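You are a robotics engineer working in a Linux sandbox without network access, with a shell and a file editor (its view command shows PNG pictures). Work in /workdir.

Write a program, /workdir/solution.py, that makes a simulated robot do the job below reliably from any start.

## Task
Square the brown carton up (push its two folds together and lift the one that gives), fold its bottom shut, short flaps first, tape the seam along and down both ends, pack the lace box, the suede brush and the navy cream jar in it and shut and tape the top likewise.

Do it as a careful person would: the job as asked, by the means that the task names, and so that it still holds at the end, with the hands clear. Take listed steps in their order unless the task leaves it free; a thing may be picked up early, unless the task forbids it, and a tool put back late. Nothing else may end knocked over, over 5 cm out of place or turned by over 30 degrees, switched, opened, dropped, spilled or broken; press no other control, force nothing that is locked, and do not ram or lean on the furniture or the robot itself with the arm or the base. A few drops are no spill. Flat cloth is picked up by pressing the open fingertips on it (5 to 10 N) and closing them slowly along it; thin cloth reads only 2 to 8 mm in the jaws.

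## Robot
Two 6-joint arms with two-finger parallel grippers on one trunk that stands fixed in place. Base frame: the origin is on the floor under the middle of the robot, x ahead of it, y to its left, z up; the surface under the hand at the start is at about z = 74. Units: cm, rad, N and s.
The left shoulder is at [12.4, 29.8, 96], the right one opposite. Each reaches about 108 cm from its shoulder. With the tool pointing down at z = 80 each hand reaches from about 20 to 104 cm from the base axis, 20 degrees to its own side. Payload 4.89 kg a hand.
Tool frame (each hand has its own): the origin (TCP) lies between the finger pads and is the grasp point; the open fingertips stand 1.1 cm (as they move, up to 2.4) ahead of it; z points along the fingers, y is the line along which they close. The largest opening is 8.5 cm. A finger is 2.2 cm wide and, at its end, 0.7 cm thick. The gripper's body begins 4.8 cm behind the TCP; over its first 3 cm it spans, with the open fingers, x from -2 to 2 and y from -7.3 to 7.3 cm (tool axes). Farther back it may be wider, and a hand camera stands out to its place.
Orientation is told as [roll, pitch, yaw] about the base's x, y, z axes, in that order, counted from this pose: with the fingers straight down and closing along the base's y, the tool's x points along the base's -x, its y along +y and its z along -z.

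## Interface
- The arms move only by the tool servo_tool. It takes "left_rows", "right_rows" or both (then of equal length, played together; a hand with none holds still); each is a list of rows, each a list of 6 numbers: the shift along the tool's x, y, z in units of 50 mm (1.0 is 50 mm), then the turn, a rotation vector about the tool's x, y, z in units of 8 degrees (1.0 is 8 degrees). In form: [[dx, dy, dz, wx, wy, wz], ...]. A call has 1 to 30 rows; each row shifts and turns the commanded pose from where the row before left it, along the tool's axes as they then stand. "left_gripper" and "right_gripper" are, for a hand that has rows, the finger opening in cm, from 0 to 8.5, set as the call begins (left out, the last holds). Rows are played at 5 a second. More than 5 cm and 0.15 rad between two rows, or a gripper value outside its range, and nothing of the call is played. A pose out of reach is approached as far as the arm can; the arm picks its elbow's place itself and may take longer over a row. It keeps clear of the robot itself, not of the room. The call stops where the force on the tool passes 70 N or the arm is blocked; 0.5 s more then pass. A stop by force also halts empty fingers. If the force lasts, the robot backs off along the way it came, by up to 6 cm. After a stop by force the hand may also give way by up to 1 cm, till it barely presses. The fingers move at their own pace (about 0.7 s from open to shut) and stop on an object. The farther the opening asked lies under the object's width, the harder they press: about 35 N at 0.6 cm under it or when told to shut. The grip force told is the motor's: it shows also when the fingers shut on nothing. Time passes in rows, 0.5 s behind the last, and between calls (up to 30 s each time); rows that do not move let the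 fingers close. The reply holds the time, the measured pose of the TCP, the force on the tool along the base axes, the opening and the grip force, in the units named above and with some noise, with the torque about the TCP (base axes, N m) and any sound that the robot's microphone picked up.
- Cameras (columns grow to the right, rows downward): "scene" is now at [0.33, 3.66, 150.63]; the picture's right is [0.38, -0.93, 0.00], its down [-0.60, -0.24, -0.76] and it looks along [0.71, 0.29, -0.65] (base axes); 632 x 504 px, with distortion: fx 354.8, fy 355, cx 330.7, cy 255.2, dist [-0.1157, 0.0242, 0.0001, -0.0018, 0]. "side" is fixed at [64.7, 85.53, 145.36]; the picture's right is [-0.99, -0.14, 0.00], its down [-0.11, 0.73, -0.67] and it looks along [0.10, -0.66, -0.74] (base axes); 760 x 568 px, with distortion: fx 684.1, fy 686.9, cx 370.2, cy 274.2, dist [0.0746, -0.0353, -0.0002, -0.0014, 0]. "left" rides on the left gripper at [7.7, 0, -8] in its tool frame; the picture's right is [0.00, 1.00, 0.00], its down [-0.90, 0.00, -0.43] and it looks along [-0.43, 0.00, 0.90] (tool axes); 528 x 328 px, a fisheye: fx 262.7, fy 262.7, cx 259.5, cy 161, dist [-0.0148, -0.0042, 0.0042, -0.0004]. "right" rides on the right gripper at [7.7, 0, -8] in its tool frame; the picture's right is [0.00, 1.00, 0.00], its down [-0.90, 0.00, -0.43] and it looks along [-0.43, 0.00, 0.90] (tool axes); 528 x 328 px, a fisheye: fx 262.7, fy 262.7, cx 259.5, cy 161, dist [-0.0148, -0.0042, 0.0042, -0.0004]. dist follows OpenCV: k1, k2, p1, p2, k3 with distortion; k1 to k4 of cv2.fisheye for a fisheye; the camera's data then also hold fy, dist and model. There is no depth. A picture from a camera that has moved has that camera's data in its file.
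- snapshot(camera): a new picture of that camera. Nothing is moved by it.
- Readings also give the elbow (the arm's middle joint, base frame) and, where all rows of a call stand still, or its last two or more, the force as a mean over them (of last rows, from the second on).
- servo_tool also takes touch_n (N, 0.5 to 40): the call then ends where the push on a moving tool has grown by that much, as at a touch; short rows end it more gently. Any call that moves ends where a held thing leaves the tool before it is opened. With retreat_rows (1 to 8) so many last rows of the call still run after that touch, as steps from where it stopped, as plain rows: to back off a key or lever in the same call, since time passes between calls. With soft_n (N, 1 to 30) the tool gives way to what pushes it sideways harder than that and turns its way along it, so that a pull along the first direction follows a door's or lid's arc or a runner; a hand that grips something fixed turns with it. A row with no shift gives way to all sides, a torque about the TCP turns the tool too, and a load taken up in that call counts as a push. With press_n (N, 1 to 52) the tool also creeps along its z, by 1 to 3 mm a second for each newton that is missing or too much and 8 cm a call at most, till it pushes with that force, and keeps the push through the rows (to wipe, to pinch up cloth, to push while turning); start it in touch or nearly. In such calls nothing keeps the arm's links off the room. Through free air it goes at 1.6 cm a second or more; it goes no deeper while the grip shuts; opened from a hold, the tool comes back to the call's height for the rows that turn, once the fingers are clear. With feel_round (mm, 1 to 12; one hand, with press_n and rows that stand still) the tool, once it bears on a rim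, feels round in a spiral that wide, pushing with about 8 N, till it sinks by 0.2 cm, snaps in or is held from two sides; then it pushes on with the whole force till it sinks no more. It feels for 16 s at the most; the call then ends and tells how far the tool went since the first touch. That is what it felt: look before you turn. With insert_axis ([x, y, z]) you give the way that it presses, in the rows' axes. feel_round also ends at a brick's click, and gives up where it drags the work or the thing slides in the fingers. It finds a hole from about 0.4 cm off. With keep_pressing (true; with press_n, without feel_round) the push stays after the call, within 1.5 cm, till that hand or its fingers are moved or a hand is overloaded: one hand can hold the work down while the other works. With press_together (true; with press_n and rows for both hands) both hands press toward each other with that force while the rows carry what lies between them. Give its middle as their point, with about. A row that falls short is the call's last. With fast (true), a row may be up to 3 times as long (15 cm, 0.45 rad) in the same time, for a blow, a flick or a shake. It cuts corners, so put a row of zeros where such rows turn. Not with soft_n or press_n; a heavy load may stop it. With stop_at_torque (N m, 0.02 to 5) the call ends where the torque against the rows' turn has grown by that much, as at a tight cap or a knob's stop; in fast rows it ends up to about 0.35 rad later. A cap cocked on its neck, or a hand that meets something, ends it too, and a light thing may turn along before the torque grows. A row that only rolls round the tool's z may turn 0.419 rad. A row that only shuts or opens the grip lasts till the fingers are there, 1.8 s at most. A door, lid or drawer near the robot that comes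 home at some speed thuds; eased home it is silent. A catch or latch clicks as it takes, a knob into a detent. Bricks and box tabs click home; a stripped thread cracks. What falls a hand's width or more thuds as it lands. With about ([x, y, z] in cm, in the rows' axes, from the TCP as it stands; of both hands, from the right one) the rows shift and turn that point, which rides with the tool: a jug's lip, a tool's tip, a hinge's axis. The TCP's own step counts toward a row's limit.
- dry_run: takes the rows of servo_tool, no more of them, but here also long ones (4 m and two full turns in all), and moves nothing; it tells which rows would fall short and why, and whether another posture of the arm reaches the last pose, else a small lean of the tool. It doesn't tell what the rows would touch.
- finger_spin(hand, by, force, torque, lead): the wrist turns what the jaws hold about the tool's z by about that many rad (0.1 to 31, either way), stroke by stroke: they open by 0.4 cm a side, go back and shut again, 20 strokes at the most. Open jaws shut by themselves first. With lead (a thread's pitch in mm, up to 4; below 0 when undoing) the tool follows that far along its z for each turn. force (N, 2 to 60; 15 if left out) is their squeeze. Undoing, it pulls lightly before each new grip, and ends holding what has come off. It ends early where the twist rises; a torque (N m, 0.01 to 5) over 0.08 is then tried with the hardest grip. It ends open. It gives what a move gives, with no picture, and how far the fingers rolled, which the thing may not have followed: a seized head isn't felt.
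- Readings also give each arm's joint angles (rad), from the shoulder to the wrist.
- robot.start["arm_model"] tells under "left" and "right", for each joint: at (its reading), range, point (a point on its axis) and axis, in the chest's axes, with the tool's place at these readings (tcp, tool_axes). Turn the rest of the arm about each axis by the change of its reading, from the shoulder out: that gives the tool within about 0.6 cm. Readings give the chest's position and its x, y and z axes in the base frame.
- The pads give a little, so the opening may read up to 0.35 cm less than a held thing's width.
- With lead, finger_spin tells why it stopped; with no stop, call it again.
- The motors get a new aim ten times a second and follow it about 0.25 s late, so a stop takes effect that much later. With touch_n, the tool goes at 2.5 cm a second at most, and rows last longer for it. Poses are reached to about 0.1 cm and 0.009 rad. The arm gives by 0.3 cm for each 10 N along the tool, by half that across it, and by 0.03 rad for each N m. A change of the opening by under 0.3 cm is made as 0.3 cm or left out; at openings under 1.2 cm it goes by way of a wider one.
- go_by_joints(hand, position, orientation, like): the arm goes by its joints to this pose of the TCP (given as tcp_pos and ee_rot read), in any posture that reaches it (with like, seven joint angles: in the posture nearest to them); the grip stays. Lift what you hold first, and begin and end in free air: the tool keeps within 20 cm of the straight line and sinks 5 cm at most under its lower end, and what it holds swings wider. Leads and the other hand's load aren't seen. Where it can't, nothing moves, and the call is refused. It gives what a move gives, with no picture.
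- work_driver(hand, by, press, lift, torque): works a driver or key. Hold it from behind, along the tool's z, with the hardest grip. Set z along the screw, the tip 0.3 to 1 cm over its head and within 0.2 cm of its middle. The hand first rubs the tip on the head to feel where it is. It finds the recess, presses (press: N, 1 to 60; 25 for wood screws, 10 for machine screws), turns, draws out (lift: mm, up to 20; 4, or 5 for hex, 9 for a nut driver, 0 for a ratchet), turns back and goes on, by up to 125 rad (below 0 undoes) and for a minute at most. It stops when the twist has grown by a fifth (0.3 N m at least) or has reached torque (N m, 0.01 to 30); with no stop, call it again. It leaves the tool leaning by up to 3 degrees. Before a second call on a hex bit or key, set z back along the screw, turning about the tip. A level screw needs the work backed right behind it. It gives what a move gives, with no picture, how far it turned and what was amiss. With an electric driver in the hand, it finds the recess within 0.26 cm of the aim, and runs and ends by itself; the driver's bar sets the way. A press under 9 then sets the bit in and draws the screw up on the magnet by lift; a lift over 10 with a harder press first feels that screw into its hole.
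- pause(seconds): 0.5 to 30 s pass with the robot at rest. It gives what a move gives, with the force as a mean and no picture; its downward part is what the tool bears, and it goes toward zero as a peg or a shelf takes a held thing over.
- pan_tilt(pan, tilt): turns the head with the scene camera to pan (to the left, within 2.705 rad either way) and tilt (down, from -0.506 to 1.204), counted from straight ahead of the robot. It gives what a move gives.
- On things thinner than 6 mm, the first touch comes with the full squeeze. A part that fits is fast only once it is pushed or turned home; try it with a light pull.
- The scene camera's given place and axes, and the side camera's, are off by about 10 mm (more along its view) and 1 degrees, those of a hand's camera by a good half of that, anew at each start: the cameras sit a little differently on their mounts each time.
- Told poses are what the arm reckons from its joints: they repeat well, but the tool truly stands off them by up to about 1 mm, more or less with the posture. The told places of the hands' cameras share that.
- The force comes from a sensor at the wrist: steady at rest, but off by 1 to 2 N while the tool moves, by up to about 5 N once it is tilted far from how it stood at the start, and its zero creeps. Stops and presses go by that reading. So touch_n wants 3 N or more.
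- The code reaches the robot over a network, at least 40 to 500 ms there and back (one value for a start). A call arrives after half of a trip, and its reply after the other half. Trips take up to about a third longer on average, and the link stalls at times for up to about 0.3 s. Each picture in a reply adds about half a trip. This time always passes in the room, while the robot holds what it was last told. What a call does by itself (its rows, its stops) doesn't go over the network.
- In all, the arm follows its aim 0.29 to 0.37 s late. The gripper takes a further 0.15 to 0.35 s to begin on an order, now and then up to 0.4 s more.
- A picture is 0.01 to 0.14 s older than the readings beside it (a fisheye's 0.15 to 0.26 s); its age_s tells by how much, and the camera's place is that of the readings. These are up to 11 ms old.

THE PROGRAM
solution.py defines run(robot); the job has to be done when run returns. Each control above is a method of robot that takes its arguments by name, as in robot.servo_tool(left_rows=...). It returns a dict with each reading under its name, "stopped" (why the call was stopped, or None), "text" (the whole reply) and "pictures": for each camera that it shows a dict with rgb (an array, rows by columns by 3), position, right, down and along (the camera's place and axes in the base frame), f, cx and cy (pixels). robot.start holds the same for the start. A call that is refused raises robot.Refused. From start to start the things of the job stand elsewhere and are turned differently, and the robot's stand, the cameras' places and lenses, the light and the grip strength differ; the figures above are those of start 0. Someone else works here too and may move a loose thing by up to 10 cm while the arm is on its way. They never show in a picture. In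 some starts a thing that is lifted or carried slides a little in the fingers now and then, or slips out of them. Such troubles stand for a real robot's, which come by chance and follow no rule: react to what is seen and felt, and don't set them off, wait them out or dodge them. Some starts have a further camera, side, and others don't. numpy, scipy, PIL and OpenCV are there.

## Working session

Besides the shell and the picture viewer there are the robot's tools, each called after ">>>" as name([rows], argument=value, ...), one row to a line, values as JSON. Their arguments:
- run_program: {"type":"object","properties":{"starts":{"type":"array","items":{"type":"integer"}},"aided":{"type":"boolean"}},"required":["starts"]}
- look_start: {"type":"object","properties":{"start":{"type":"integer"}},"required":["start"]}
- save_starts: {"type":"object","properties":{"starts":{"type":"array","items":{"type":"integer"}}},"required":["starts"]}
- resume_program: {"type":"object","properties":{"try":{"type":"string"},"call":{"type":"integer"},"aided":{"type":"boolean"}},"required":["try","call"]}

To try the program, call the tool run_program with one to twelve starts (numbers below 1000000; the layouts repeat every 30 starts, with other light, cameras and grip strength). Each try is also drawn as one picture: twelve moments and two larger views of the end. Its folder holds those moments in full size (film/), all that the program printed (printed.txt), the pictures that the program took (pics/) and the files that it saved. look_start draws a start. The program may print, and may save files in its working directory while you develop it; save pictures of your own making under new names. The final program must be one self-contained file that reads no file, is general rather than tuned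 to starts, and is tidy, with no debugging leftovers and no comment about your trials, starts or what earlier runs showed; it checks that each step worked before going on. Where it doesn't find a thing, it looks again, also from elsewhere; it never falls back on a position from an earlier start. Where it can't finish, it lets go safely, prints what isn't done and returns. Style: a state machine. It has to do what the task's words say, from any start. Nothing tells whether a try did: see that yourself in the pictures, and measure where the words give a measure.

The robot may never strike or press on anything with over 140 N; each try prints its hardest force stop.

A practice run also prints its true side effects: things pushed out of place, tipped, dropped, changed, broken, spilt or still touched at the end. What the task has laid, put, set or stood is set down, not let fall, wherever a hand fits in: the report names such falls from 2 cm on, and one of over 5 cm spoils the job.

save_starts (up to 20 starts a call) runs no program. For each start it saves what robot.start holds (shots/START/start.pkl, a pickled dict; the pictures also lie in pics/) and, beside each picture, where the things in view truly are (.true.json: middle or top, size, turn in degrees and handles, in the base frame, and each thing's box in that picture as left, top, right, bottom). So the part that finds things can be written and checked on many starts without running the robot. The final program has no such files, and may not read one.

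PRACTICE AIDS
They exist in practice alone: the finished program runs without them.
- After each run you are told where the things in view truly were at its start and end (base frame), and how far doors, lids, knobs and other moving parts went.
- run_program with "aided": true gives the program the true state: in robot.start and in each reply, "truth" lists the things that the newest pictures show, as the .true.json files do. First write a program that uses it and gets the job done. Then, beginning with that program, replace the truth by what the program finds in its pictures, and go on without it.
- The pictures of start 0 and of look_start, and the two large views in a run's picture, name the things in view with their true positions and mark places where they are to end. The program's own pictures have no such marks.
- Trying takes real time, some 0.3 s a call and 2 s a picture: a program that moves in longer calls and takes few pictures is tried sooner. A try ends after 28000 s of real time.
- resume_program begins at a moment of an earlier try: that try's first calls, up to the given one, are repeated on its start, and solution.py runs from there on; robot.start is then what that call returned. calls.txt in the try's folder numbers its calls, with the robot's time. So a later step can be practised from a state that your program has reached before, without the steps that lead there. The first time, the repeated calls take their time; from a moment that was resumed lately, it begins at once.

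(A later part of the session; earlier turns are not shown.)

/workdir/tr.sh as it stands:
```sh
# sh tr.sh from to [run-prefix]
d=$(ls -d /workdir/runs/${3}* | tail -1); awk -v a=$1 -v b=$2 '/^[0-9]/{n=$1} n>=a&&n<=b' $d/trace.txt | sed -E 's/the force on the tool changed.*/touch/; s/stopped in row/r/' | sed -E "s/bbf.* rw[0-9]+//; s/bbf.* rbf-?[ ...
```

>>> run_program(starts=[17,24,25,26,27,28,1,4,5,6,8,13], aided=true)

```text
start 17: the program ran to its end; ended at 953 s after 367 calls; force stops 0; side effects: none; picture: runs/050_start17/film.png
truly, at the start (base frame, cm): lace box middle [98.8, 7.7, 75.3], turned -13.0 degrees; brown carton inside top [73.0, 37.3, 82.8], turned -80.0 degrees; suede brush middle [82.0, 3.2, 76.0], turned -171.0 degrees; navy cream jar middle [64.8, 7.9, 76.1], turned -115.0 degrees; brown carton left bottom flap middle [67.9, 40.0, 74.9], turned to 0.0 degrees (shut 90.0, open 0.0); brown carton front bottom flap middle [68.2, 36.5, 74.2], turned to 0.0 degrees (shut 90.0, open 0.0); polishing cloth middle [81.1, -15.9, 76.1], its own corners [[75.2, -8.9, 74.2], [73.0, -18.5, 74.2], [88.2, -16.1, 74.2], [86.5, -4.6, 74.3]], 30% lying open; brown carton left wall middle [76.8, 41.6, 74.9], turned to 2.0 degrees (shut 90.0, open 0.0); brown carton right bottom flap middle [72.1, 16.4, 74.5], turned to -0.0 degrees (shut 90.0, open 0.0)
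truly, at the end (base frame, cm): brown carton middle [77.8, 31.9, 79.2], turned -89.0 degrees; lace box middle [71.2, 35.8, 76.0], turned 1.0 degrees; brown carton inside top [69.1, 31.7, 74.8], turned -89.0 degrees; suede brush middle [71.5, 29.7, 76.5], turned -179.0 degrees; navy cream jar middle [64.0, 33.3, 76.6], turned -81.0 degrees; brown carton left top flap middle [68.8, 39.7, 83.9], turned to 90.0 degrees (shut 90.0, open 0.0); brown carton back top flap middle [64.7, 32.0, 84.3], turned to 90.2 degrees (shut 90.0, open 0.0); brown carton left wall middle [68.8, 44.1, 79.2], turned to 91.4 degrees (shut 90.0, open 0.0); brown carton back wall middle [60.4, 31.9, 79.2], turned to 88.6 degrees (shut 90.0, open 0.0); brown carton front top flap middle [73.5, 31.8, 84.3], turned to 90.2 degrees (shut 90.0, open 0.0); brown carton left bottom flap middle [68.8, 39.7, 74.5], turned to 89.7 degrees (shut 90.0, open 0.0); brown carton back bottom flap middle [64.7, 32.0, 74.2], turned to 90.0 degrees (shut 90.0, open 0.0); brown cream jar middle [67.4, -43.6, 76.9], turned 0.0 degrees; brown carton right top flap middle [69.4, 24.0, 83.9], turned to 90.0 degrees (shut 90.0, open 0.0)
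truly, parts that move: brown carton left bottom flap turns from 90 (shut) to 0 (open) degrees: 0 at the start, 0 to 162.5 on the way, 89.7 at the end; brown carton front bottom flap turns from 90 (shut) to 0 (open) degrees: 0 at the start, -1.5 to 90.3 on the way, 90 at the end; brown carton left wall turns from 90 (shut) to 0 (open) degrees: 2 at the start, 2 to 135 on the way, 91.4 at the end; brown carton right bottom flap turns from 90 (shut) to 0 (open) degrees: -0 at the start, -0 to 160.8 on the way, 89.7 at the end; brown carton back bottom flap turns from 90 (shut) to 0 (open) degrees: 0 at the start, -1.5 to 90.3 on the way, 90 at the end; brown carton right wall turns from 90 (shut) to 0 (open) degrees: 2 at the start, 2 to 135 on the way, 91.4 at the end; brown carton back wall turns from 90 (shut) to 0 (open) degrees: 178 at the start, 45 to 178 on the way, 88.6 at the end; brown carton right top flap turns from 90 (shut) to 0 (open) degrees: -0 at the start, -0 to 160.6 on the way, 90 at the end

start 24: the program ran to its end; ended at 1063 s after 433 calls; force stops 0; side effects: none; picture: runs/050_start24/film.png
truly, at the start (base frame, cm): brown carton middle [72.7, 34.3, 74.2], turned -92.0 degrees; lace box middle [98.1, -1.1, 75.3], turned 8.0 degrees; brown carton inside top [68.3, 34.5, 82.8], turned -92.0 degrees; suede brush middle [78.6, 1.9, 76.0], turned 165.0 degrees; navy cream jar middle [68.6, 1.4, 76.1], turned -67.0 degrees; brown carton left bottom flap middle [63.8, 38.1, 74.9], turned to 0.0 degrees (shut 90.0, open 0.0); brown carton front bottom flap middle [63.4, 34.6, 74.2], turned to 0.0 degrees (shut 90.0, open 0.0); polishing cloth middle [81.1, -20.9, 76.1], its own corners [[75.2, -13.9, 74.2], [73.0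, -23.5, 74.2], [88.2, -21.1, 74.2], [86.5, -9.6, 74.3]], 30% lying open; brown carton right bottom flap middle [63.2, 14.1, 74.5], turned to -0.0 degrees (shut 90.0, open 0.0); brown carton back bottom flap middle [62.9, 17.6, 75.2], turned to 0.0 degrees (shut 90.0, open 0.0); brown carton left wall middle [72.8, 37.8, 74.9], turned to 2.0 degrees (shut 90.0, open 0.0); brown carton back wall middle [72.3, 17.4, 75.2], turned to 178.0 degrees (shut 90.0, open 0.0)
truly, at the end (base frame, cm): brown carton middle [77.3, 29.3, 79.2], turned -89.0 degrees; lace box middle [71.1, 33.0, 76.0], turned 1.0 degrees; brown carton inside top [68.7, 29.2, 74.8], turned -89.0 degrees; suede brush middle [71.3, 27.2, 76.5], turned -180.0 degrees; navy cream jar middle [63.5, 30.5, 76.6], turned -41.0 degrees; brown carton left top flap middle [68.5, 37.1, 83.9], turned to 89.9 degrees (shut 90.0, open 0.0); brown carton back top flap middle [64.3, 29.3, 84.3], turned to 90.2 degrees (shut 90.0, open 0.0); brown carton left wall middle [68.5, 41.5, 79.2], turned to 90.5 degrees (shut 90.0, open 0.0); brown carton back wall middle [60.0, 29.3, 79.2], turned to 89.5 degrees (shut 90.0, open 0.0); brown carton left bottom flap middle [68.5, 37.1, 74.5], turned to 89.7 degrees (shut 90.0, open 0.0); brown carton front top flap middle [73.0, 29.2, 84.3], turned to 90.1 degrees (shut 90.0, open 0.0); brown carton back bottom flap middle [64.3, 29.3, 74.2], turned to 90.0 degrees (shut 90.0, open 0.0); brown carton right top flap middle [68.8, 21.4, 83.9], turned to 89.9 degrees (shut 90.0, open 0.0); brown cream jar middle [67.4, -48.6, 76.9], turned 0.0 degrees
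truly, parts that move: brown carton left bottom flap turns from 90 (shut) to 0 (open) degrees: 0 at the start, 0 to 165.2 on the way, 89.7 at the end; brown carton front bottom flap turns from 90 (shut) to 0 (open) degrees: 0 at the start, -1.5 to 90.3 on the way, 90 at the end; brown carton right bottom flap turns from 90 (shut) to 0 (open) degrees: -0 at the start, -0 to 156.9 on the way, 89.7 at the end; brown carton back bottom flap turns from 90 (shut) to 0 (open) degrees: 0 at the start, -1.5 to 90.3 on the way, 90 at the end; brown carton left wall turns from 90 (shut) to 0 (open) degrees: 2 at the start, 2 to 135 on the way, 90.5 at the end; brown carton back wall turns from 90 (shut) to 0 (open) degrees: 178 at the start, 45 to 178 on the way, 89.5 at the end; brown carton back top flap turns from 90 (shut) to 0 (open) degrees: 0 at the start, -0.3 to 90.3 on the way, 90.2 at the end; brown carton front top flap turns from 90 (shut) to 0 (open) degrees: 0 at the start, -1.4 to 90.3 on the way, 90.1 at the end

start 25: the program ran to its end; ended at 271 s after 151 calls; force stops 0; side effects: kit cream on the floor; picture: runs/050_start25/film.png
truly, at the start (base frame, cm): brown carton middle [78.0, 34.7, 74.2], turned -70.0 degrees; lace box middle [100.1, 6.6, 75.3], turned 73.0 degrees; brown carton inside top [73.8, 33.2, 82.8], turned -70.0 degrees; suede brush middle [81.4, -1.3, 76.1], turned 137.0 degrees; navy cream jar middle [66.5, 6.0, 76.1], turned -126.0 degrees; brown carton left bottom flap middle [68.3, 35.0, 74.9], turned to 0.0 degrees (shut 90.0, open 0.0); brown carton front bottom flap middle [69.1, 31.5, 74.2], turned to 0.0 degrees (shut 90.0, open 0.0); brown carton back bottom flap middle [74.9, 15.6, 75.2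], turned to 0.0 degrees (shut 90.0, open 0.0); brown carton right bottom flap middle [76.4, 12.4, 74.5], turned to -0.0 degrees (shut 90.0, open 0.0); brown carton left wall middle [76.8, 38.0, 74.9], turned to 2.0 degrees (shut 90.0, open 0.0); brown carton left top flap middle [85.2, 41.1, 74.9], turned to 0.0 degrees (shut 90.0, open 0.0)
truly, at the end (base frame, cm): brown carton middle [68.6, 36.0, 74.2], turned -88.0 degrees; lace box middle [100.1, 6.6, 75.3], turned 73.0 degrees; brown carton inside top [64.1, 35.9, 82.8], turned -88.0 degrees; suede brush middle [81.4, -1.3, 76.1], turned 137.0 degrees; navy cream jar middle [73.9, 4.2, 2.1], turned -107.0 degrees; brown carton left bottom flap middle [59.5, 39.2, 74.9], turned to 0.0 degrees (shut 90.0, open 0.0); brown carton front bottom flap middle [59.2, 35.7, 74.2], turned to 0.1 degrees (shut 90.0, open 0.0); brown carton left wall middle [68.4, 39.6, 74.9], turned to 2.0 degrees (shut 90.0, open 0.0)
truly, parts that move: brown carton left bottom flap turns from 90 (shut) to 0 (open) degrees: 0 at the start, 0 to 0 on the way, 0 at the end; brown carton front bottom flap turns from 90 (shut) to 0 (open) degrees: 0 at the start, 0 to 0.1 on the way, 0.1 at the end; brown carton back bottom flap turns from 90 (shut) to 0 (open) degrees: 0 at the start, 0 to 0 on the way, -0 at the end; brown carton right bottom flap turns from 90 (shut) to 0 (open) degrees: -0 at the start, -0 to -0 on the way, -0 at the end; brown carton left wall turns from 90 (shut) to 0 (open) degrees: 2 at the start, 2 to 2 on the way, 2 at the end; brown carton left top flap turns from 90 (shut) to 0 (open) degrees: 0 at the start, 0 to 0 on the way, 0 at the end; brown carton back wall turns from 90 (shut) to 0 (open) degrees: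 178 at the start, 178 to 178 on the way, 178 at the end; brown carton back top flap turns from 90 (shut) to 0 (open) degrees: 0 at the start, 0 to 0 on the way, 0 at the end

start 26: the program ran to its end; ended at 975 s after 357 calls; force stops 0; side effects: none; picture: runs/050_start26/film.png
truly, at the start (base frame, cm): brown carton middle [77.3, 36.0, 74.2], turned -90.0 degrees; lace box middle [96.0, 7.9, 75.3], turned 100.0 degrees; brown carton inside top [72.9, 36.0, 82.8], turned -90.0 degrees; suede brush middle [90.0, -2.8, 76.1], turned 48.0 degrees; navy cream jar middle [76.2, -2.5, 76.2], turned 88.0 degrees; brown carton left bottom flap middle [68.3, 39.5, 74.9], turned to 0.0 degrees (shut 90.0, open 0.0); brown carton front bottom flap middle [67.9, 36.0, 74.2], turned to 0.0 degrees (shut 90.0, open 0.0); brown carton left wall middle [77.3, 39.5, 74.9], turned to 2.0 degrees (shut 90.0, open 0.0); brown carton right bottom flap middle [68.3, 15.5, 74.5], turned to -0.0 degrees (shut 90.0, open 0.0); brown carton back bottom flap middle [67.9, 19.0, 75.2], turned to 0.0 degrees (shut 90.0, open 0.0); red tape gun middle [82.2, 57.4, 76.9], turned 10.0 degrees; polishing cloth middle [81.1, -20.9, 76.1], its own corners [[75.2, -13.9, 74.2], [73.0, -23.5, 74.2], [88.2, -21.1, 74.2], [86.5, -9.6, 74.3]], 30% lying open; brown carton back wall middle [77.3, 19.0, 75.2], turned to 178.0 degrees (shut 90.0, open 0.0); brown carton left top flap middle [86.3, 39.5, 74.9], turned to 0.0 degrees (shut 90.0, open 0.0)
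truly, at the end (base frame, cm): brown carton middle [77.6, 29.5, 79.2], turned -89.0 degrees; lace box middle [71.2, 32.8, 76.0], turned -179.0 degrees; brown carton inside top [68.9, 29.3, 74.8], turned -89.0 degrees; suede brush middle [71.6, 27.2, 76.5], turned -179.0 degrees; navy cream jar middle [64.3, 30.7, 76.6], turned 157.0 degrees; brown carton left top flap middle [68.7, 37.3, 83.9], turned to 90.0 degrees (shut 90.0, open 0.0); brown carton back top flap middle [64.6, 29.4, 84.3], turned to 90.2 degrees (shut 90.0, open 0.0); brown carton left wall middle [68.7, 41.6, 79.2], turned to 90.3 degrees (shut 90.0, open 0.0); brown carton back wall middle [60.2, 29.3, 79.2], turned to 89.7 degrees (shut 90.0, open 0.0); brown carton left bottom flap middle [68.7, 37.3, 74.5], turned to 89.7 degrees (shut 90.0, open 0.0); brown carton front top flap middle [73.3, 29.4, 84.3], turned to 90.2 degrees (shut 90.0, open 0.0); brown carton back bottom flap middle [64.6, 29.4, 74.2], turned to 90.0 degrees (shut 90.0, open 0.0); brown carton right top flap middle [69.1, 21.5, 83.9], turned to 90.0 degrees (shut 90.0, open 0.0); brown cream jar middle [67.4, -48.6, 76.9], turned 0.0 degrees
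truly, parts that move: brown carton left bottom flap turns from 90 (shut) to 0 (open) degrees: 0 at the start, 0 to 158.6 on the way, 89.7 at the end; brown carton front bottom flap turns from 90 (shut) to 0 (open) degrees: 0 at the start, 0 to 90.3 on the way, 90 at the end; brown carton left wall turns from 90 (shut) to 0 (open) degrees: 2 at the start, 2 to 135 on the way, 90.3 at the end; brown carton right bottom flap turns from 90 (shut) to 0 (open) degrees: -0 at the start, -0 to 162.9 on the way, 89.7 at the end; brown carton back bottom flap turns from 90 (shut) to 0 (open) degrees: 0 at the start, 0 to 90.3 on the way, 90 at the end; brown carton back wall turns from 90 (shut) to 0 (open) degrees: 178 at the start, 45 to 178 on the way, 89.7 at the end; brown carton left top flap turns from 90 (shut) to 0 (open) degrees: 0 at the start, 0 to 161.3 on the way, 90 at the end; brown carton back top flap turns from 90 (shut) to 0 (open) degrees: 0 at the start, -0.2 to 90.3 on the way, 90.2 at the end

start 27: the program ran to its end; ended at 879 s after 356 calls; force stops 0; side effects: none; picture: runs/050_start27/film.png
truly, at the start (base frame, cm): brown carton middle [77.1, 35.2, 74.2], turned -76.0 degrees; lace box middle [94.5, -1.2, 75.3], turned -2.0 degrees; brown carton inside top [72.8, 34.1, 82.8], turned -76.0 degrees; suede brush middle [78.5, -0.6, 76.1], turned 33.0 degrees; navy cream jar middle [67.9, 1.6, 76.1], turned -92.0 degrees; brown carton left bottom flap middle [67.5, 36.4, 74.9], turned to 0.0 degrees (shut 90.0, open 0.0); polishing cloth middle [86.1, -20.9, 76.1], its own corners [[80.2, -13.9, 74.2], [78.0, -23.5, 74.2], [93.2, -21.1, 74.2], [91.5, -9.6, 74.3]], 30% lying open; brown carton front bottom flap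 middle [68.0, 32.9, 74.2], turned to 0.0 degrees (shut 90.0, open 0.0); brown carton right bottom flap middle [73.2, 13.1, 74.5], turned to -0.0 degrees (shut 90.0, open 0.0); brown carton left wall middle [76.3, 38.6, 74.9], turned to 2.0 degrees (shut 90.0, open 0.0); brown carton back bottom flap middle [72.0, 16.4, 75.2], turned to 0.0 degrees (shut 90.0, open 0.0); brown carton left top flap middle [85.0, 40.7, 74.9], turned to 0.0 degrees (shut 90.0, open 0.0); brown carton back wall middle [81.1, 18.7, 75.2], turned to 178.0 degrees (shut 90.0, open 0.0); brown carton front top flap middle [86.2, 37.4, 74.2], turned to 0.0 degrees (shut 90.0, open 0.0)
truly, at the end (base frame, cm): brown carton middle [82.8, 27.6, 79.2], turned -88.0 degrees; lace box middle [76.2, 30.8, 76.0], turned -179.0 degrees; brown carton inside top [74.1, 27.3, 74.8], turned -88.0 degrees; suede brush middle [76.5, 25.3, 76.5], turned 1.0 degrees; navy cream jar middle [68.7, 28.8, 76.6], turned 25.0 degrees; brown carton left top flap middle [73.7, 35.4, 83.9], turned to 90.0 degrees (shut 90.0, open 0.0); brown carton back top flap middle [69.7, 27.5, 84.3], turned to 90.2 degrees (shut 90.0, open 0.0); brown carton left wall middle [73.7, 39.7, 79.2], turned to 91.1 degrees (shut 90.0, open 0.0); brown carton back wall middle [65.4, 27.4, 79.2], turned to 88.9 degrees (shut 90.0, open 0.0)
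truly, parts that move: brown carton left bottom flap turns from 90 (shut) to 0 (open) degrees: 0 at the start, 0 to 157 on the way, 89.7 at the end; brown carton front bottom flap turns from 90 (shut) to 0 (open) degrees: 0 at the start, -1.5 to 90.3 on the way, 90 at the end; brown carton right bottom flap turns from 90 (shut) to 0 (open) degrees: -0 at the start, -0 to 163.5 on the way, 89.7 at the end; brown carton left wall turns from 90 (shut) to 0 (open) degrees: 2 at the start, 2 to 135 on the way, 91.1 at the end; brown carton back bottom flap turns from 90 (shut) to 0 (open) degrees: 0 at the start, -0.9 to 90.3 on the way, 90 at the end; brown carton left top flap turns from 90 (shut) to 0 (open) degrees: 0 at the start, 0 to 161.1 on the way, 90 at the end; brown carton back wall turns from 90 (shut) to 0 (open) degrees: 178 at the start, 45 to 178 on the way, 88.9 at the end; brown carton front top flap turns from 90 (shut) to 0 (open) degrees: 0 at the start, -1.6 to 90.3 on the way, 90.2 at the end

start 28: the program ran to its end; ended at 829 s after 339 calls; force stops 0; side effects: none; picture: runs/050_start28/film.png
truly, at the start (base frame, cm): brown carton middle [79.7, 33.4, 74.2], turned -84.0 degrees; lace box middle [93.9, 1.7, 75.3], turned 22.0 degrees; brown carton inside top [75.2, 32.9, 82.8], turned -84.0 degrees; suede brush middle [81.3, -1.4, 76.1], turned -135.0 degrees; navy cream jar middle [71.4, 0.6, 76.1], turned 81.0 degrees; polishing cloth middle [81.1, -20.9, 76.1], its own corners [[75.2, -13.9, 74.2], [73.0, -23.5, 74.2], [88.2, -21.1, 74.2], [86.5, -9.6, 74.3]], 30% lying open; brown carton right bottom flap middle [72.8, 12.1, 74.5], turned to -0.0 degrees (shut 90.0, open 0.0); brown carton left bottom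 flap middle [70.4, 36.0, 74.9], turned to 0.0 degrees (shut 90.0, open 0.0); brown carton back bottom flap middle [72.0, 15.5, 75.2], turned to 0.0 degrees (shut 90.0, open 0.0); brown carton front bottom flap middle [70.3, 32.4, 74.2], turned to 0.0 degrees (shut 90.0, open 0.0); brown cream jar middle [67.4, -48.6, 76.9], turned 0.0 degrees; brown carton left wall middle [79.3, 36.9, 74.9], turned to 2.0 degrees (shut 90.0, open 0.0); black cream jar middle [75.2, -48.6, 76.9], turned 0.0 degrees; red tape gun middle [83.2, 58.2, 76.9], turned 11.0 degrees; shiny stud middle [105.4, -20.2, 90.8], turned -90.0 degrees; brown carton back wall middle [81.4, 16.5, 75.2], turned to 178.0 degrees (shut 90.0, open 0.0)
truly, at the end (base frame, cm): brown carton middle [78.4, 29.7, 79.2], turned -90.0 degrees; lace box middle [72.1, 33.5, 76.0], turned 1.0 degrees; brown carton inside top [69.8, 29.6, 74.8], turned -90.0 degrees; suede brush middle [72.0, 27.6, 76.5], turned -180.0 degrees; navy cream jar middle [64.9, 31.0, 76.4], turned 109.0 degrees; brown carton left top flap middle [69.6, 37.6, 83.9], turned to 90.0 degrees (shut 90.0, open 0.0); brown carton back top flap middle [65.4, 29.9, 84.3], turned to 90.2 degrees (shut 90.0, open 0.0); brown carton left wall middle [69.6, 42.0, 79.2], turned to 90.9 degrees (shut 90.0, open 0.0); brown carton back wall middle [61.1, 29.9, 79.2], turned to 89.1 degrees (shut 90.0, open 0.0); brown carton left bottom flap middle [69.6, 37.6, 74.5], turned to 89.7 degrees (shut 90.0, open 0.0); brown carton front top flap middle [74.1, 29.7, 84.3], turned to 90.2 degrees (shut 90.0, open 0.0); brown carton back bottom flap middle [65.4, 29.9, 74.2], turned to 90.0 degrees (shut 90.0, open 0.0); brown carton right top flap middle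 [69.9, 21.9, 83.9], turned to 90.0 degrees (shut 90.0, open 0.0); brown cream jar middle [67.4, -48.6, 76.9], turned 0.0 degrees
truly, parts that move: brown carton right bottom flap turns from 90 (shut) to 0 (open) degrees: -0 at the start, -0 to 163 on the way, 89.7 at the end; brown carton left bottom flap turns from 90 (shut) to 0 (open) degrees: 0 at the start, 0 to 157.3 on the way, 89.7 at the end; brown carton back bottom flap turns from 90 (shut) to 0 (open) degrees: 0 at the start, -0.6 to 90.3 on the way, 90 at the end; brown carton front bottom flap turns from 90 (shut) to 0 (open) degrees: 0 at the start, -1.4 to 90.3 on the way, 90 at the end; brown carton left wall turns from 90 (shut) to 0 (open) degrees: 2 at the start, 2 to 135 on the way, 90.9 at the end; brown carton back wall turns from 90 (shut) to 0 (open) degrees: 178 at the start, 45 to 178 on the way, 89.1 at the end; brown carton back top flap turns from 90 (shut) to 0 (open) degrees: 0 at the start, -0.1 to 90.3 on the way, 90.2 at the end; brown carton front top flap turns from 90 (shut) to 0 (open) degrees: 0 at the start, -1.6 to 90.3 on the way, 90.2 at the end

start 1: the program ran to its end; ended at 969 s after 368 calls; force stops 0; side effects: none; picture: runs/050_start1/film.png
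truly, at the start (base frame, cm): brown carton middle [82.3, 36.0, 74.2], turned -90.0 degrees; lace box middle [98.7, -0.7, 75.4], turned 54.0 degrees; brown carton inside top [77.9, 36.0, 82.8], turned -90.0 degrees; suede brush middle [83.8, 0.2, 76.0], turned -24.0 degrees; navy cream jar middle [72.3, 1.3, 76.1], turned -90.0 degrees; brown carton right bottom flap middle [73.3, 15.5, 74.5], turned to -0.0 degrees (shut 90.0, open 0.0); brown carton back bottom flap middle [72.9, 19.0, 75.2], turned to 0.0 degrees (shut 90.0, open 0.0); brown carton left bottom flap middle [73.3, 39.5, 74.9], turned to 0.0 degrees (shut 90.0, open 0.0); polishing cloth middle [86.1, -20.9, 76.1], its own corners [[80.2, -13.9, 74.2], [78.0, -23.5, 74.2], [93.2, -21.1, 74.2], [91.5, -9.6, 74.3]], 30% lying open; brown carton front bottom flap middle [72.9, 36.0, 74.2], turned to 0.0 degrees (shut 90.0, open 0.0)
truly, at the end (base frame, cm): brown carton middle [82.7, 27.9, 79.2], turned -89.0 degrees; lace box middle [76.2, 31.7, 76.0], turned 1.0 degrees; brown carton inside top [74.0, 27.7, 74.8], turned -89.0 degrees; suede brush middle [76.3, 25.8, 76.5], turned 1.0 degrees; navy cream jar middle [69.1, 29.4, 76.6], turned 59.0 degrees; brown carton left top flap middle [73.8, 35.7, 83.9], turned to 90.0 degrees (shut 90.0, open 0.0); brown carton back top flap middle [69.6, 27.9, 84.3], turned to 90.2 degrees (shut 90.0, open 0.0); brown carton left wall middle [73.7, 40.0, 79.2], turned to 90.7 degrees (shut 90.0, open 0.0); brown carton back wall middle [65.3, 27.8, 79.2], turned to 89.3 degrees (shut 90.0, open 0.0)
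truly, parts that move: brown carton right bottom flap turns from 90 (shut) to 0 (open) degrees: -0 at the start, -0 to 163.1 on the way, 89.7 at the end; brown carton back bottom flap turns from 90 (shut) to 0 (open) degrees: 0 at the start, -1 to 90.3 on the way, 90 at the end; brown carton left bottom flap turns from 90 (shut) to 0 (open) degrees: 0 at the start, 0 to 159 on the way, 89.7 at the end; brown carton front bottom flap turns from 90 (shut) to 0 (open) degrees: 0 at the start, -1.5 to 90.3 on the way, 90 at the end; brown carton back wall turns from 90 (shut) to 0 (open) degrees: 178 at the start, 45 to 178 on the way, 89.3 at the end; brown carton back top flap turns from 90 (shut) to 0 (open) degrees: 0 at the start, -0.2 to 90.3 on the way, 90.2 at the end; brown carton left wall turns from 90 (shut) to 0 (open) degrees: 2 at the start, 2 to 135 on the way, 90.7 at the end; brown carton front top flap turns from 90 (shut) to 0 (open) degrees: 0 at the start, -1.4 to 90.3 on the way, 90.2 at the end

start 4: the program ran to its end; ended at 867 s after 343 calls; force stops 0; side effects: none; picture: runs/050_start4/film.png
truly, at the start (base frame, cm): lace box middle [99.0, 9.0, 75.3], turned -53.0 degrees; brown carton inside top [71.5, 32.5, 82.8], turned -89.0 degrees; suede brush middle [82.1, 1.3, 76.0], turned -9.0 degrees; navy cream jar middle [69.9, -0.4, 76.1], turned 156.0 degrees; brown carton left bottom flap middle [66.9, 35.9, 74.9], turned to 0.0 degrees (shut 90.0, open 0.0); brown carton front bottom flap middle [66.6, 32.4, 74.2], turned to 0.0 degrees (shut 90.0, open 0.0); brown carton right bottom flap middle [67.4, 11.9, 74.5], turned to -0.0 degrees (shut 90.0, open 0.0); brown carton back bottom flap middle [66.9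, 15.4, 75.2], turned to 0.0 degrees (shut 90.0, open 0.0); brown carton right wall middle [76.4, 12.1, 74.5], turned to 2.0 degrees (shut 90.0, open 0.0); brown carton left wall middle [75.9, 36.1, 74.9], turned to 2.0 degrees (shut 90.0, open 0.0); brown carton back wall middle [76.3, 15.6, 75.2], turned to 178.0 degrees (shut 90.0, open 0.0)
truly, at the end (base frame, cm): brown carton middle [82.4, 27.8, 79.2], turned -89.0 degrees; lace box middle [76.3, 31.6, 76.0], turned 2.0 degrees; brown carton inside top [73.8, 27.7, 74.8], turned -89.0 degrees; suede brush middle [76.0, 25.7, 76.5], turned 0.0 degrees; navy cream jar middle [68.8, 29.1, 76.6], turned -172.0 degrees; brown carton left top flap middle [73.5, 35.7, 83.9], turned to 90.0 degrees (shut 90.0, open 0.0); brown carton back top flap middle [69.4, 27.8, 84.3], turned to 90.2 degrees (shut 90.0, open 0.0); brown carton left wall middle [73.5, 40.0, 79.2], turned to 90.8 degrees (shut 90.0, open 0.0); brown carton back wall middle [65.1, 27.7, 79.2], turned to 89.2 degrees (shut 90.0, open 0.0); brown carton left bottom flap middle [73.5, 35.7, 74.5], turned to 89.7 degrees (shut 90.0, open 0.0)
truly, parts that move: brown carton left bottom flap turns from 90 (shut) to 0 (open) degrees: 0 at the start, 0 to 158.4 on the way, 89.7 at the end; brown carton front bottom flap turns from 90 (shut) to 0 (open) degrees: 0 at the start, -1 to 90.3 on the way, 90 at the end; brown carton right bottom flap turns from 90 (shut) to 0 (open) degrees: -0 at the start, -0 to 160.5 on the way, 89.7 at the end; brown carton back bottom flap turns from 90 (shut) to 0 (open) degrees: 0 at the start, -0.7 to 90.3 on the way, 90 at the end; brown carton right wall turns from 90 (shut) to 0 (open) degrees: 2 at the start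, 2 to 135 on the way, 90.8 at the end; brown carton left wall turns from 90 (shut) to 0 (open) degrees: 2 at the start, 2 to 135 on the way, 90.8 at the end; brown carton back wall turns from 90 (shut) to 0 (open) degrees: 178 at the start, 45 to 178 on the way, 89.2 at the end; brown carton back top flap turns from 90 (shut) to 0 (open) degrees: 0 at the start, -0.1 to 90.3 on the way, 90.2 at the end

start 5: the program ran to its end; ended at 900 s after 352 calls; force stops 0; side effects: none; picture: runs/050_start5/film.png
truly, at the start (base frame, cm): brown carton middle [76.7, 35.5, 74.2], turned -62.0 degrees; lace box middle [100.8, 3.9, 75.3], turned 35.0 degrees; brown carton inside top [72.8, 33.4, 82.8], turned -62.0 degrees; suede brush middle [89.1, 6.2, 76.0], turned 18.0 degrees; navy cream jar middle [72.8, -0.7, 76.1], turned -126.0 degrees; brown carton left bottom flap middle [67.1, 34.4, 74.9], turned to 0.0 degrees (shut 90.0, open 0.0); brown carton front bottom flap middle [68.4, 31.1, 74.2], turned to 0.0 degrees (shut 90.0, open 0.0); brown carton left wall middle [75.1, 38.6, 74.9], turned to 2.0 degrees (shut 90.0, open 0.0); brown carton back bottom flap middle [76.3, 16.1, 75.2], turned to 0.0 degrees (shut 90.0, open 0.0); brown carton right bottom flap middle [78.3, 13.2, 74.5], turned to -0.0 degrees (shut 90.0, open 0.0); brown carton left top flap middle [83.1, 42.8, 74.9], turned to 0.0 degrees (shut 90.0, open 0.0); polishing cloth middle [86.1, -20.9, 76.1], its own corners [[80.2, -13.9, 74.2], [78.0, -23.5, 74.2], [93.2, -21.1, 74.2], [91.5, -9.6, 74.3]], 30% lying open; brown carton front top flap middle [85.1, 39.9, 74.2], turned to 0.0 degrees (shut 90.0, open 0.0)
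truly, at the end (base frame, cm): brown carton middle [82.6, 27.8, 79.2], turned -89.0 degrees; lace box middle [76.7, 31.6, 76.0], turned -179.0 degrees; brown carton inside top [74.0, 27.6, 74.8], turned -89.0 degrees; suede brush middle [76.4, 25.6, 76.5], turned 0.0 degrees; navy cream jar middle [69.1, 29.0, 76.6], turned -84.0 degrees; brown carton left top flap middle [73.7, 35.6, 83.9], turned to 90.0 degrees (shut 90.0, open 0.0); brown carton back top flap middle [69.6, 27.8, 84.3], turned to 90.2 degrees (shut 90.0, open 0.0); brown carton left wall middle [73.7, 39.9, 79.2], turned to 90.9 degrees (shut 90.0, open 0.0); brown carton back wall middle [65.3, 27.7, 79.2], turned to 89.1 degrees (shut 90.0, open 0.0); brown carton left bottom flap middle [73.7, 35.6, 74.5], turned to 89.7 degrees (shut 90.0, open 0.0)
truly, parts that move: brown carton left bottom flap turns from 90 (shut) to 0 (open) degrees: 0 at the start, 0 to 163.3 on the way, 89.7 at the end; brown carton front bottom flap turns from 90 (shut) to 0 (open) degrees: 0 at the start, -1.5 to 90.3 on the way, 90 at the end; brown carton left wall turns from 90 (shut) to 0 (open) degrees: 2 at the start, 2 to 135 on the way, 90.9 at the end; brown carton back bottom flap turns from 90 (shut) to 0 (open) degrees: 0 at the start, -1.5 to 90.3 on the way, 90 at the end; brown carton right bottom flap turns from 90 (shut) to 0 (open) degrees: -0 at the start, -0 to 159.9 on the way, 89.7 at the end; brown carton left top flap turns from 90 (shut) to 0 (open) degrees: 0 at the start, 0 to 161 on the way, 90 at the end; brown carton front top flap turns from 90 (shut) to 0 (open) degrees: 0 at the start, -1.8 to 90.3 on the way, 90.2 at the end; brown carton back wall turns from 90 (shut) to 0 (open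) degrees: 178 at the start, 45 to 178 on the way, 89.1 at the end

start 6: the program ran to its end; ended at 966 s after 373 calls; force stops 0; side effects: none; picture: runs/050_start6/film.png
truly, at the start (base frame, cm): brown carton middle [77.3, 36.0, 74.2], turned -90.0 degrees; lace box middle [93.6, 0.6, 75.4], turned 112.0 degrees; brown carton inside top [72.9, 36.0, 82.8], turned -90.0 degrees; suede brush middle [79.8, 2.4, 76.0], turned 34.0 degrees; navy cream jar middle [63.6, -1.4, 76.1], turned -18.0 degrees; brown carton left bottom flap middle [68.3, 39.5, 74.9], turned to 0.0 degrees (shut 90.0, open 0.0); brown carton front bottom flap middle [67.9, 36.0, 74.2], turned to 0.0 degrees (shut 90.0, open 0.0); brown carton left wall middle [77.3, 39.5, 74.9], turned to 2.0 degrees (shut 90.0, open 0.0); brown carton right bottom flap middle [68.3, 15.5, 74.5], turned to -0.0 degrees (shut 90.0, open 0.0); brown carton back bottom flap middle [67.9, 19.0, 75.2], turned to 0.0 degrees (shut 90.0, open 0.0); polishing cloth middle [81.1, -20.9, 76.1], its own corners [[75.2, -13.9, 74.2], [73.0, -23.5, 74.2], [88.2, -21.1, 74.2], [86.5, -9.6, 74.3]], 30% lying open
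truly, at the end (base frame, cm): brown carton middle [77.6, 29.4, 79.2], turned -89.0 degrees; lace box middle [71.0, 33.0, 76.0], turned 2.0 degrees; brown carton inside top [68.9, 29.1, 74.8], turned -89.0 degrees; suede brush middle [71.2, 27.1, 76.5], turned 1.0 degrees; navy cream jar middle [63.4, 30.6, 76.6], turned 71.0 degrees; brown carton left top flap middle [68.7, 37.1, 83.9], turned to 90.0 degrees (shut 90.0, open 0.0); brown carton back top flap middle [64.6, 29.3, 84.3], turned to 90.2 degrees (shut 90.0, open 0.0); brown carton left wall middle [68.6, 41.4, 79.2], turned to 90.7 degrees (shut 90.0, open 0.0); brown carton back wall middle [60.2, 29.2, 79.2], turned to 89.3 degrees (shut 90.0, open 0.0); brown carton left bottom flap middle [68.7, 37.1, 74.5], turned to 89.7 degrees (shut 90.0, open 0.0); brown carton front top flap middle [73.3, 29.3, 84.3], turned to 90.1 degrees (shut 90.0, open 0.0); brown carton back bottom flap middle [64.6, 29.3, 74.2], turned to 90.0 degrees (shut 90.0, open 0.0); brown carton right top flap middle [69.2, 21.4, 83.9], turned to 90.0 degrees (shut 90.0, open 0.0); brown cream jar middle [67.4, -48.6, 76.9], turned 0.0 degrees
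truly, parts that move: brown carton left bottom flap turns from 90 (shut) to 0 (open) degrees: 0 at the start, 0 to 158.6 on the way, 89.7 at the end; brown carton front bottom flap turns from 90 (shut) to 0 (open) degrees: 0 at the start, 0 to 90.3 on the way, 90 at the end; brown carton left wall turns from 90 (shut) to 0 (open) degrees: 2 at the start, 2 to 135 on the way, 90.7 at the end; brown carton right bottom flap turns from 90 (shut) to 0 (open) degrees: -0 at the start, -0 to 163.1 on the way, 89.7 at the end; brown carton back bottom flap turns from 90 (shut) to 0 (open) degrees: 0 at the start, 0 to 90.3 on the way, 90 at the end; brown carton back wall turns from 90 (shut) to 0 (open) degrees: 178 at the start, 45 to 178 on the way, 89.3 at the end; brown carton back top flap turns from 90 (shut) to 0 (open) degrees: 0 at the start, -0.1 to 90.3 on the way, 90.2 at the end; brown carton front top flap turns from 90 (shut) to 0 (open) degrees: 0 at the start, -0.3 to 90.3 on the way, 90.1 at the end

start 8: the program ran to its end; ended at 984 s after 435 calls; force stops 0; side effects: none; picture: runs/050_start8/film.png
truly, at the start (base frame, cm): brown carton middle [82.3, 36.0, 74.2], turned -90.0 degrees; lace box middle [99.9, 2.7, 75.3], turned 168.0 degrees; brown carton inside top [77.9, 36.0, 82.8], turned -90.0 degrees; suede brush middle [80.0, 1.8, 76.0], turned -154.0 degrees; navy cream jar middle [70.7, -2.7, 76.2], turned 80.0 degrees; brown carton left bottom flap middle [73.3, 39.5, 74.9], turned to 0.0 degrees (shut 90.0, open 0.0); brown carton right bottom flap middle [73.3, 15.5, 74.5], turned to -0.0 degrees (shut 90.0, open 0.0); brown carton front bottom flap middle [72.9, 36.0, 74.2], turned to 0.0 degrees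 (shut 90.0, open 0.0); polishing cloth middle [86.1, -20.9, 76.1], its own corners [[80.2, -13.9, 74.2], [78.0, -23.5, 74.2], [93.2, -21.1, 74.2], [91.5, -9.6, 74.3]], 30% lying open; brown carton back bottom flap middle [72.9, 19.0, 75.2], turned to 0.0 degrees (shut 90.0, open 0.0); brown carton left wall middle [82.3, 39.5, 74.9], turned to 2.0 degrees (shut 90.0, open 0.0)
truly, at the end (base frame, cm): brown carton middle [81.4, 26.4, 79.2], turned -89.0 degrees; lace box middle [75.3, 30.2, 76.0], turned -178.0 degrees; brown carton inside top [72.7, 26.3, 74.8], turned -89.0 degrees; suede brush middle [75.0, 24.3, 76.5], turned 180.0 degrees; navy cream jar middle [67.9, 27.7, 76.6], turned 104.0 degrees; brown carton back top flap middle [67.2, 26.5, 87.2], turned to 47.3 degrees (shut 90.0, open 0.0); brown carton left top flap middle [72.5, 34.3, 84.1], turned to 87.9 degrees (shut 90.0, open 0.0); brown carton left wall middle [72.5, 38.6, 79.2], turned to 90.8 degrees (shut 90.0, open 0.0); brown carton back wall middle [64.0, 26.5, 79.2], turned to 89.2 degrees (shut 90.0, open 0.0); brown carton left bottom flap middle [72.5, 34.3, 74.5], turned to 89.7 degrees (shut 90.0, open 0.0)
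truly, parts that move: brown carton left bottom flap turns from 90 (shut) to 0 (open) degrees: 0 at the start, 0 to 157.5 on the way, 89.7 at the end; brown carton right bottom flap turns from 90 (shut) to 0 (open) degrees: -0 at the start, -0 to 163.2 on the way, 89.7 at the end; brown carton front bottom flap turns from 90 (shut) to 0 (open) degrees: 0 at the start, -1.5 to 90.3 on the way, 90 at the end; brown carton back bottom flap turns from 90 (shut) to 0 (open) degrees: 0 at the start, -1.4 to 90.3 on the way, 90 at the end; brown carton left wall turns from 90 (shut) to 0 (open) degrees: 2 at the start, 2 to 135 on the way, 90.8 at the end; brown carton back wall turns from 90 (shut) to 0 (open) degrees: 178 at the start, 45 to 178 on the way, 89.2 at the end; brown carton back top flap turns from 90 (shut) to 0 (open) degrees: 0 at the start, -0.1 to 83.8 on the way, 47.3 at the end; brown carton front top flap turns from 90 (shut) to 0 (open) degrees: 0 at the start, -1.6 to 90.3 on the way, 53.4 at the end

start 13: the program ran to its end; ended at 957 s after 379 calls; force stops 0; side effects: none; picture: runs/050_start13/film.png
truly, at the start (base frame, cm): brown carton middle [72.3, 44.8, 74.2], turned -90.0 degrees; lace box middle [95.5, 10.6, 75.3], turned -173.0 degrees; brown carton inside top [67.8, 44.8, 82.8], turned -90.0 degrees; suede brush middle [85.9, 10.2, 76.1], turned -99.0 degrees; navy cream jar middle [65.9, 11.1, 76.1], turned -55.0 degrees; brown carton left bottom flap middle [63.3, 48.3, 74.9], turned to 0.0 degrees (shut 90.0, open 0.0); brown carton front bottom flap middle [62.9, 44.8, 74.2], turned to 0.0 degrees (shut 90.0, open 0.0); brown carton left wall middle [72.3, 48.3, 74.9], turned to 2.0 degrees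 (shut 90.0, open 0.0); brown carton left top flap middle [81.3, 48.3, 74.9], turned to 0.0 degrees (shut 90.0, open 0.0); polishing cloth middle [81.1, -10.9, 76.1], its own corners [[75.2, -3.9, 74.2], [73.0, -13.5, 74.2], [88.2, -11.1, 74.2], [86.5, 0.4, 74.3]], 30% lying open; brown carton back bottom flap middle [62.9, 27.8, 75.2], turned to 0.0 degrees (shut 90.0, open 0.0); brown carton front top flap middle [81.7, 44.8, 74.2], turned to 0.0 degrees (shut 90.0, open 0.0)
truly, at the end (base frame, cm): brown carton middle [77.4, 32.1, 79.2], turned -89.0 degrees; lace box middle [71.6, 35.9, 76.0], turned 1.0 degrees; brown carton inside top [68.7, 32.0, 74.8], turned -89.0 degrees; suede brush middle [71.5, 30.1, 76.5], turned 1.0 degrees; navy cream jar middle [64.4, 33.4, 76.6], turned 33.0 degrees; brown carton left top flap middle [68.5, 40.0, 83.9], turned to 90.0 degrees (shut 90.0, open 0.0); brown carton back top flap middle [64.4, 32.3, 84.3], turned to 90.2 degrees (shut 90.0, open 0.0); brown carton left wall middle [68.5, 44.3, 79.2], turned to 91.2 degrees (shut 90.0, open 0.0); brown carton back wall middle [60.0, 32.2, 79.2], turned to 88.8 degrees (shut 90.0, open 0.0); brown cream jar middle [67.4, -38.6, 76.9], turned 0.0 degrees; brown carton front top flap middle [73.1, 32.0, 84.3], turned to 90.2 degrees (shut 90.0, open 0.0); brown carton left bottom flap middle [68.5, 40.0, 74.5], turned to 89.7 degrees (shut 90.0, open 0.0); brown carton back bottom flap middle [64.4, 32.3, 74.2], turned to 90.0 degrees (shut 90.0, open 0.0); brown carton right top flap middle [68.9, 24.3, 83.9], turned to 90.0 degrees (shut 90.0, open 0.0); black cream jar middle [75.2, -38.6, 76.9], turned 0.0 degrees
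truly, parts that move: brown carton left bottom flap turns from 90 (shut) to 0 (open) degrees: 0 at the start, 0 to 158.3 on the way, 89.7 at the end; brown carton front bottom flap turns from 90 (shut) to 0 (open) degrees: 0 at the start, -1.5 to 90.3 on the way, 90 at the end; brown carton left wall turns from 90 (shut) to 0 (open) degrees: 2 at the start, 2 to 135 on the way, 91.2 at the end; brown carton left top flap turns from 90 (shut) to 0 (open) degrees: 0 at the start, 0 to 161.1 on the way, 90 at the end; brown carton back bottom flap turns from 90 (shut) to 0 (open) degrees: 0 at the start, -1.4 to 90.3 on the way, 90 at the end; brown carton front top flap turns from 90 (shut) to 0 (open) degrees: 0 at the start, -1.4 to 90.3 on the way, 90.2 at the end; brown carton back wall turns from 90 (shut) to 0 (open) degrees: 178 at the start, 45 to 178 on the way, 88.8 at the end; brown carton back top flap turns from 90 (shut) to 0 (open) degrees: 0 at the start, 0 to 90.3 on the way, 90.2 at the end
```

```bash
cd /workdir; cp -r src old/src_050; for s in 17 24 26 27 28 1 4 5 6 13; do echo == $s $(grep -v '^\[' runs/050_start$s/log.txt | tr '\n' '|'); done; grep -v '^\[' runs/050_start25/log.txt | uniq -c; tail -30 runs/050_start8/log.txt | cut -c1-110 | head -22;  sh tr.sh 34 62 050_start25 | cut -c1-200
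```

```text
== 17 pack: the navy cream jar has slipped out of the fingers|All done.|
== 24 pack: the suede brush is not in the fingers|inspect: there is no tape on the left end|All done.|
== 26 All done.|
== 27 All done.|
== 28 All done.|
== 1 pack: the fingers meet something beside the suede brush|All done.|
== 4 All done.|
== 5 All done.|
== 6 pack: the suede brush is not in the fingers|All done.|
== 13 gather: the lace box is not in the fingers|All done.|
      8 gather: the navy cream jar is not found
      1 Not done: square the carton up, fold the bottom shut, tape the bottom, pack the lace box, pack the suede brush, pack the navy cream jar, fold the top shut, tape the top
[188 t441 cpu22] lay_over bottom shut (75.0,28.2,1.5) -0 bbf90 btf1 bw88 fbf90 ftf1 lbf90 ltf0 lw92 rbf90 rtf-
[198 t472 cpu22] set_upright on its side (66.7,27.6,0.0) -0 bbf90 btf1 bw88 fbf90 ftf1 lbf90 ltf0 lw92 rbf90 r
[208 t501 cpu22] pack top open (74.3,27.6,0.0) -0 bbf90 btf1 bw88 fbf90 ftf1 lbf90 ltf0 lw92 rbf90 rtf-0 rw92
[224 t546 cpu23] pack top open (74.6,27.6,0.7) -0 bbf90 btf1 bw88 fbf90 ftf1 lbf90 ltf0 lw92 rbf90 rtf-0 rw92
[239 t590 cpu24] pack top open (74.6,27.6,0.6) -0 bbf90 btf1 bw88 fbf90 ftf1 lbf90 ltf0 lw92 rbf90 rtf-0 rw92
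[255 t641 cpu26] pack top open (74.6,27.6,0.7) -0 bbf90 btf1 bw88 fbf90 ftf1 lbf90 ltf0 lw92 rbf90 rtf-0 rw92
[257 t644 cpu28] short_flaps top open (74.5,27.5,0.6) -0 bbf90 btf1 bw88 fbf90 ftf1 lbf90 ltf0 lw92 rbf90 rtf-
[264 t670 cpu28] long_flaps top open (74.5,27.5,0.6) -0 bbf90 btf1 bw88 fbf90 ftf1 lbf90 ltf86 lw92 rbf90 rtf8
[283 t717 cpu29] take_gun top shut (74.6,27.5,0.7) -0 bbf90 btf82 bw89 fbf90 ftf90 lbf90 ltf90 lw91 rbf90 rtf9
[294 t740 cpu30] tape top shut (74.1,27.7,0.7) -0 bbf90 btf82 bw89 fbf90 ftf90 lbf90 ltf90 lw91 rbf90 rtf90 rw
tape: the tape gun has slipped out of the fingers
[301 t760 cpu31] take_gun top shut (74.1,27.7,0.7) -0 bbf90 btf80 bw89 fbf90 ftf88 lbf90 ltf90 lw91 rbf90 rtf9
take_gun: the tape gun is not found
[320 t792 cpu35] take_gun top shut (74.1,27.8,1.2) -0 bbf90 btf82 bw89 fbf90 ftf90 lbf90 ltf90 lw91 rbf90 rtf9
take_gun: the tape gun is not found
[336 t818 cpu39] take_gun top shut (74.1,27.7,1.4) -0 bbf90 btf82 bw89 fbf90 ftf90 lbf90 ltf90 lw91 rbf90 rtf9
take_gun: the tape gun is not found
[352 t843 cpu42] take_gun top shut (74.2,27.7,1.3) -0 bbf90 btf82 bw89 fbf90 ftf90 lbf90 ltf90 lw91 rbf90 rtf9
take_gun: the tape gun is not found
[368 t869 cpu45] take_gun top shut (74.1,27.8,1.3) -0 bbf90 btf82 bw89 fbf90 ftf90 lbf90 ltf90 lw91 rbf90 rtf9
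take_gun: the tape gun is not found
[384 t895 cpu49] take_gun top shut (74.1,27.7,1.3) -0 bbf90 btf82 bw89 fbf90 ftf90 lbf90 ltf90 lw91 rbf90 rtf9
34 t83 align:961 17 L(67.0,39.9,77.5) F(3.0,-1.9,6.4) o0.0 R(66.1,14.8,77.8) F(4.0,2.3,7.9) o0.0  heard: thud
35 t84 align:963 2 L(67.4,39.9,84.6) F(0.0,0.0,-0.6) o0.0 R(66.6,14.8,84.8) F(0.4,0.8,-0.6) o0.0 
36 t88 align:964>park:893>T 14 R(45.9,-21.9,106.1) F(0.2,0.3,-0.3) o8.5 
## [36 t88 cpu9] align flat (68.2,28.0,0.0) 
37 t90 sight_carton:838>look:829>T 7 L(72.9,29.7,101.5) F(0.9,0.6,0.0) o8.5 
38  PIC left  box(100.1,6.6,75.3)73/0 inside(64.1,35.9,82.8)-88/ brush(81.4,-1.3,76.1)137/1 jar(73.9,4.2,2.1)-107/0 gun(87.2,57.4,76.9)10/0
## [38 t90 cpu10] gather flat (68.9,27.7,1.9) 
39 t93 seen_closely:876>look:829>T 7 L(70.6,8.4,93.4) F(0.7,0.7,0.4) o8.5 
40  PIC left  box(100.1,6.6,75.3)73/0 inside(64.1,35.9,82.8)-88/ brush(81.4,-1.3,76.1)137/1 jar(73.9,4.2,2.1)-107/0
41 t96 seen_closely:876>look:829>T 7 L(68.7,10.7,93.3) F(0.9,0.4,-0.1) o8.5 
42  PIC left  box(100.1,6.6,75.3)73/0 inside(64.1,35.9,82.8)-88/ brush(81.4,-1.3,76.1)137/1 jar(73.9,4.2,2.1)-107/0
43 t98 seen_closely:876>look:829>T 7 L(67.8,3.8,93.9) F(0.4,0.3,0.1) o8.5 
44  PIC left  box(100.1,6.6,75.3)73/0 inside(64.1,35.9,82.8)-88/ brush(81.4,-1.3,76.1)137/1 jar(73.9,4.2,2.1)-107/0
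45 t102 find:886>look:829>T 11 L(75.8,5.0,100.1) F(0.0,0.5,0.1) o8.5 
46  PIC left  box(100.1,6.6,75.3)73/0 inside(64.1,35.9,82.8)-88/ brush(81.4,-1.3,76.1)137/1 jar(73.9,4.2,2.1)-107/0
47 t105 find:886>look:829>T 10 L(89.3,7.5,100.2) F(-0.1,-0.5,-0.1) o8.5 
48  PIC left  box(100.1,6.6,75.3)73/0 inside(64.1,35.9,82.8)-88/ brush(81.4,-1.3,76.1)137/1 jar(73.9,4.2,2.1)-107/0
49 t108 find:886>look:829>T 9 L(89.4,37.5,100.0) F(0.1,-0.3,0.0) o8.5 
50  PIC left  box(100.1,6.6,75.3)73/0 inside(64.1,35.9,82.8)-88/ brush(81.4,-1.3,76.1)137/1 jar(73.9,4.2,2.1)-107/0 gun(87.2,57.4,76.9)10/0
51 t112 find:886>look:829>T 8 L(74.4,60.6,100.0) F(0.1,-0.3,-0.4) o8.5 
52  PIC left -0  box(100.1,6.6,75.3)73/0 inside(64.1,35.9,82.8)-88/ brush(81.4,-1.3,76.1)137/1 jar(73.9,4.2,2.1)-107/0 gun(87.2,57.4,76.9)10/0
## gather: the navy cream jar is not found
## [52 t112 cpu12] gather flat (68.9,27.7,1.9) -0 
53 t116 seen_closely:876>look:829>T 14 L(66.4,10.9,93.3) F(0.4,0.9,0.4) o8.5 
54  PIC left -0  box(100.1,6.6,75.3)73/0 inside(64.1,35.9,82.8)-88/ brush(81.4,-1.3,76.1)137/1 jar(73.9,4.2,2.1)-107/0
55 t118 seen_closely:876>look:829>T 7 L(66.3,14.8,91.6) F(0.3,0.6,-0.2) o8.5 
56  PIC left -0  box(100.1,6.6,75.3)73/0 inside(64.1,35.9,82.8)-88/ brush(81.4,-1.3,76.1)137/1 jar(73.9,4.2,2.1)-107/0
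57 t121 seen_closely:876>look:829>T 6 L(66.1,5.6,94.2) F(0.8,0.5,0.1) o8.5 
58  PIC left -0  box(100.1,6.6,75.3)73/0 inside(64.1,35.9,82.8)-88/ brush(81.4,-1.3,76.1)137/1 jar(73.9,4.2,2.1)-107/0
59 t123 find:886>look:829>T 7 L(75.7,5.0,100.1) F(0.0,0.6,-0.6) o8.5 
60  PIC left -0  box(100.1,6.6,75.3)73/0 inside(64.1,35.9,82.8)-88/ brush(81.4,-1.3,76.1)137/1 jar(73.9,4.2,2.1)-107/0
61 t127 find:886>look:829>T 10 L(89.3,7.5,100.1) F(0.0,-0.1,-0.2) o8.5 
62  PIC left -0  box(100.1,6.6,75.3)73/0 inside(64.1,35.9,82.8)-88/ brush(81.4,-1.3,76.1)137/1 jar(73.9,4.2,2.1)-107/0
```

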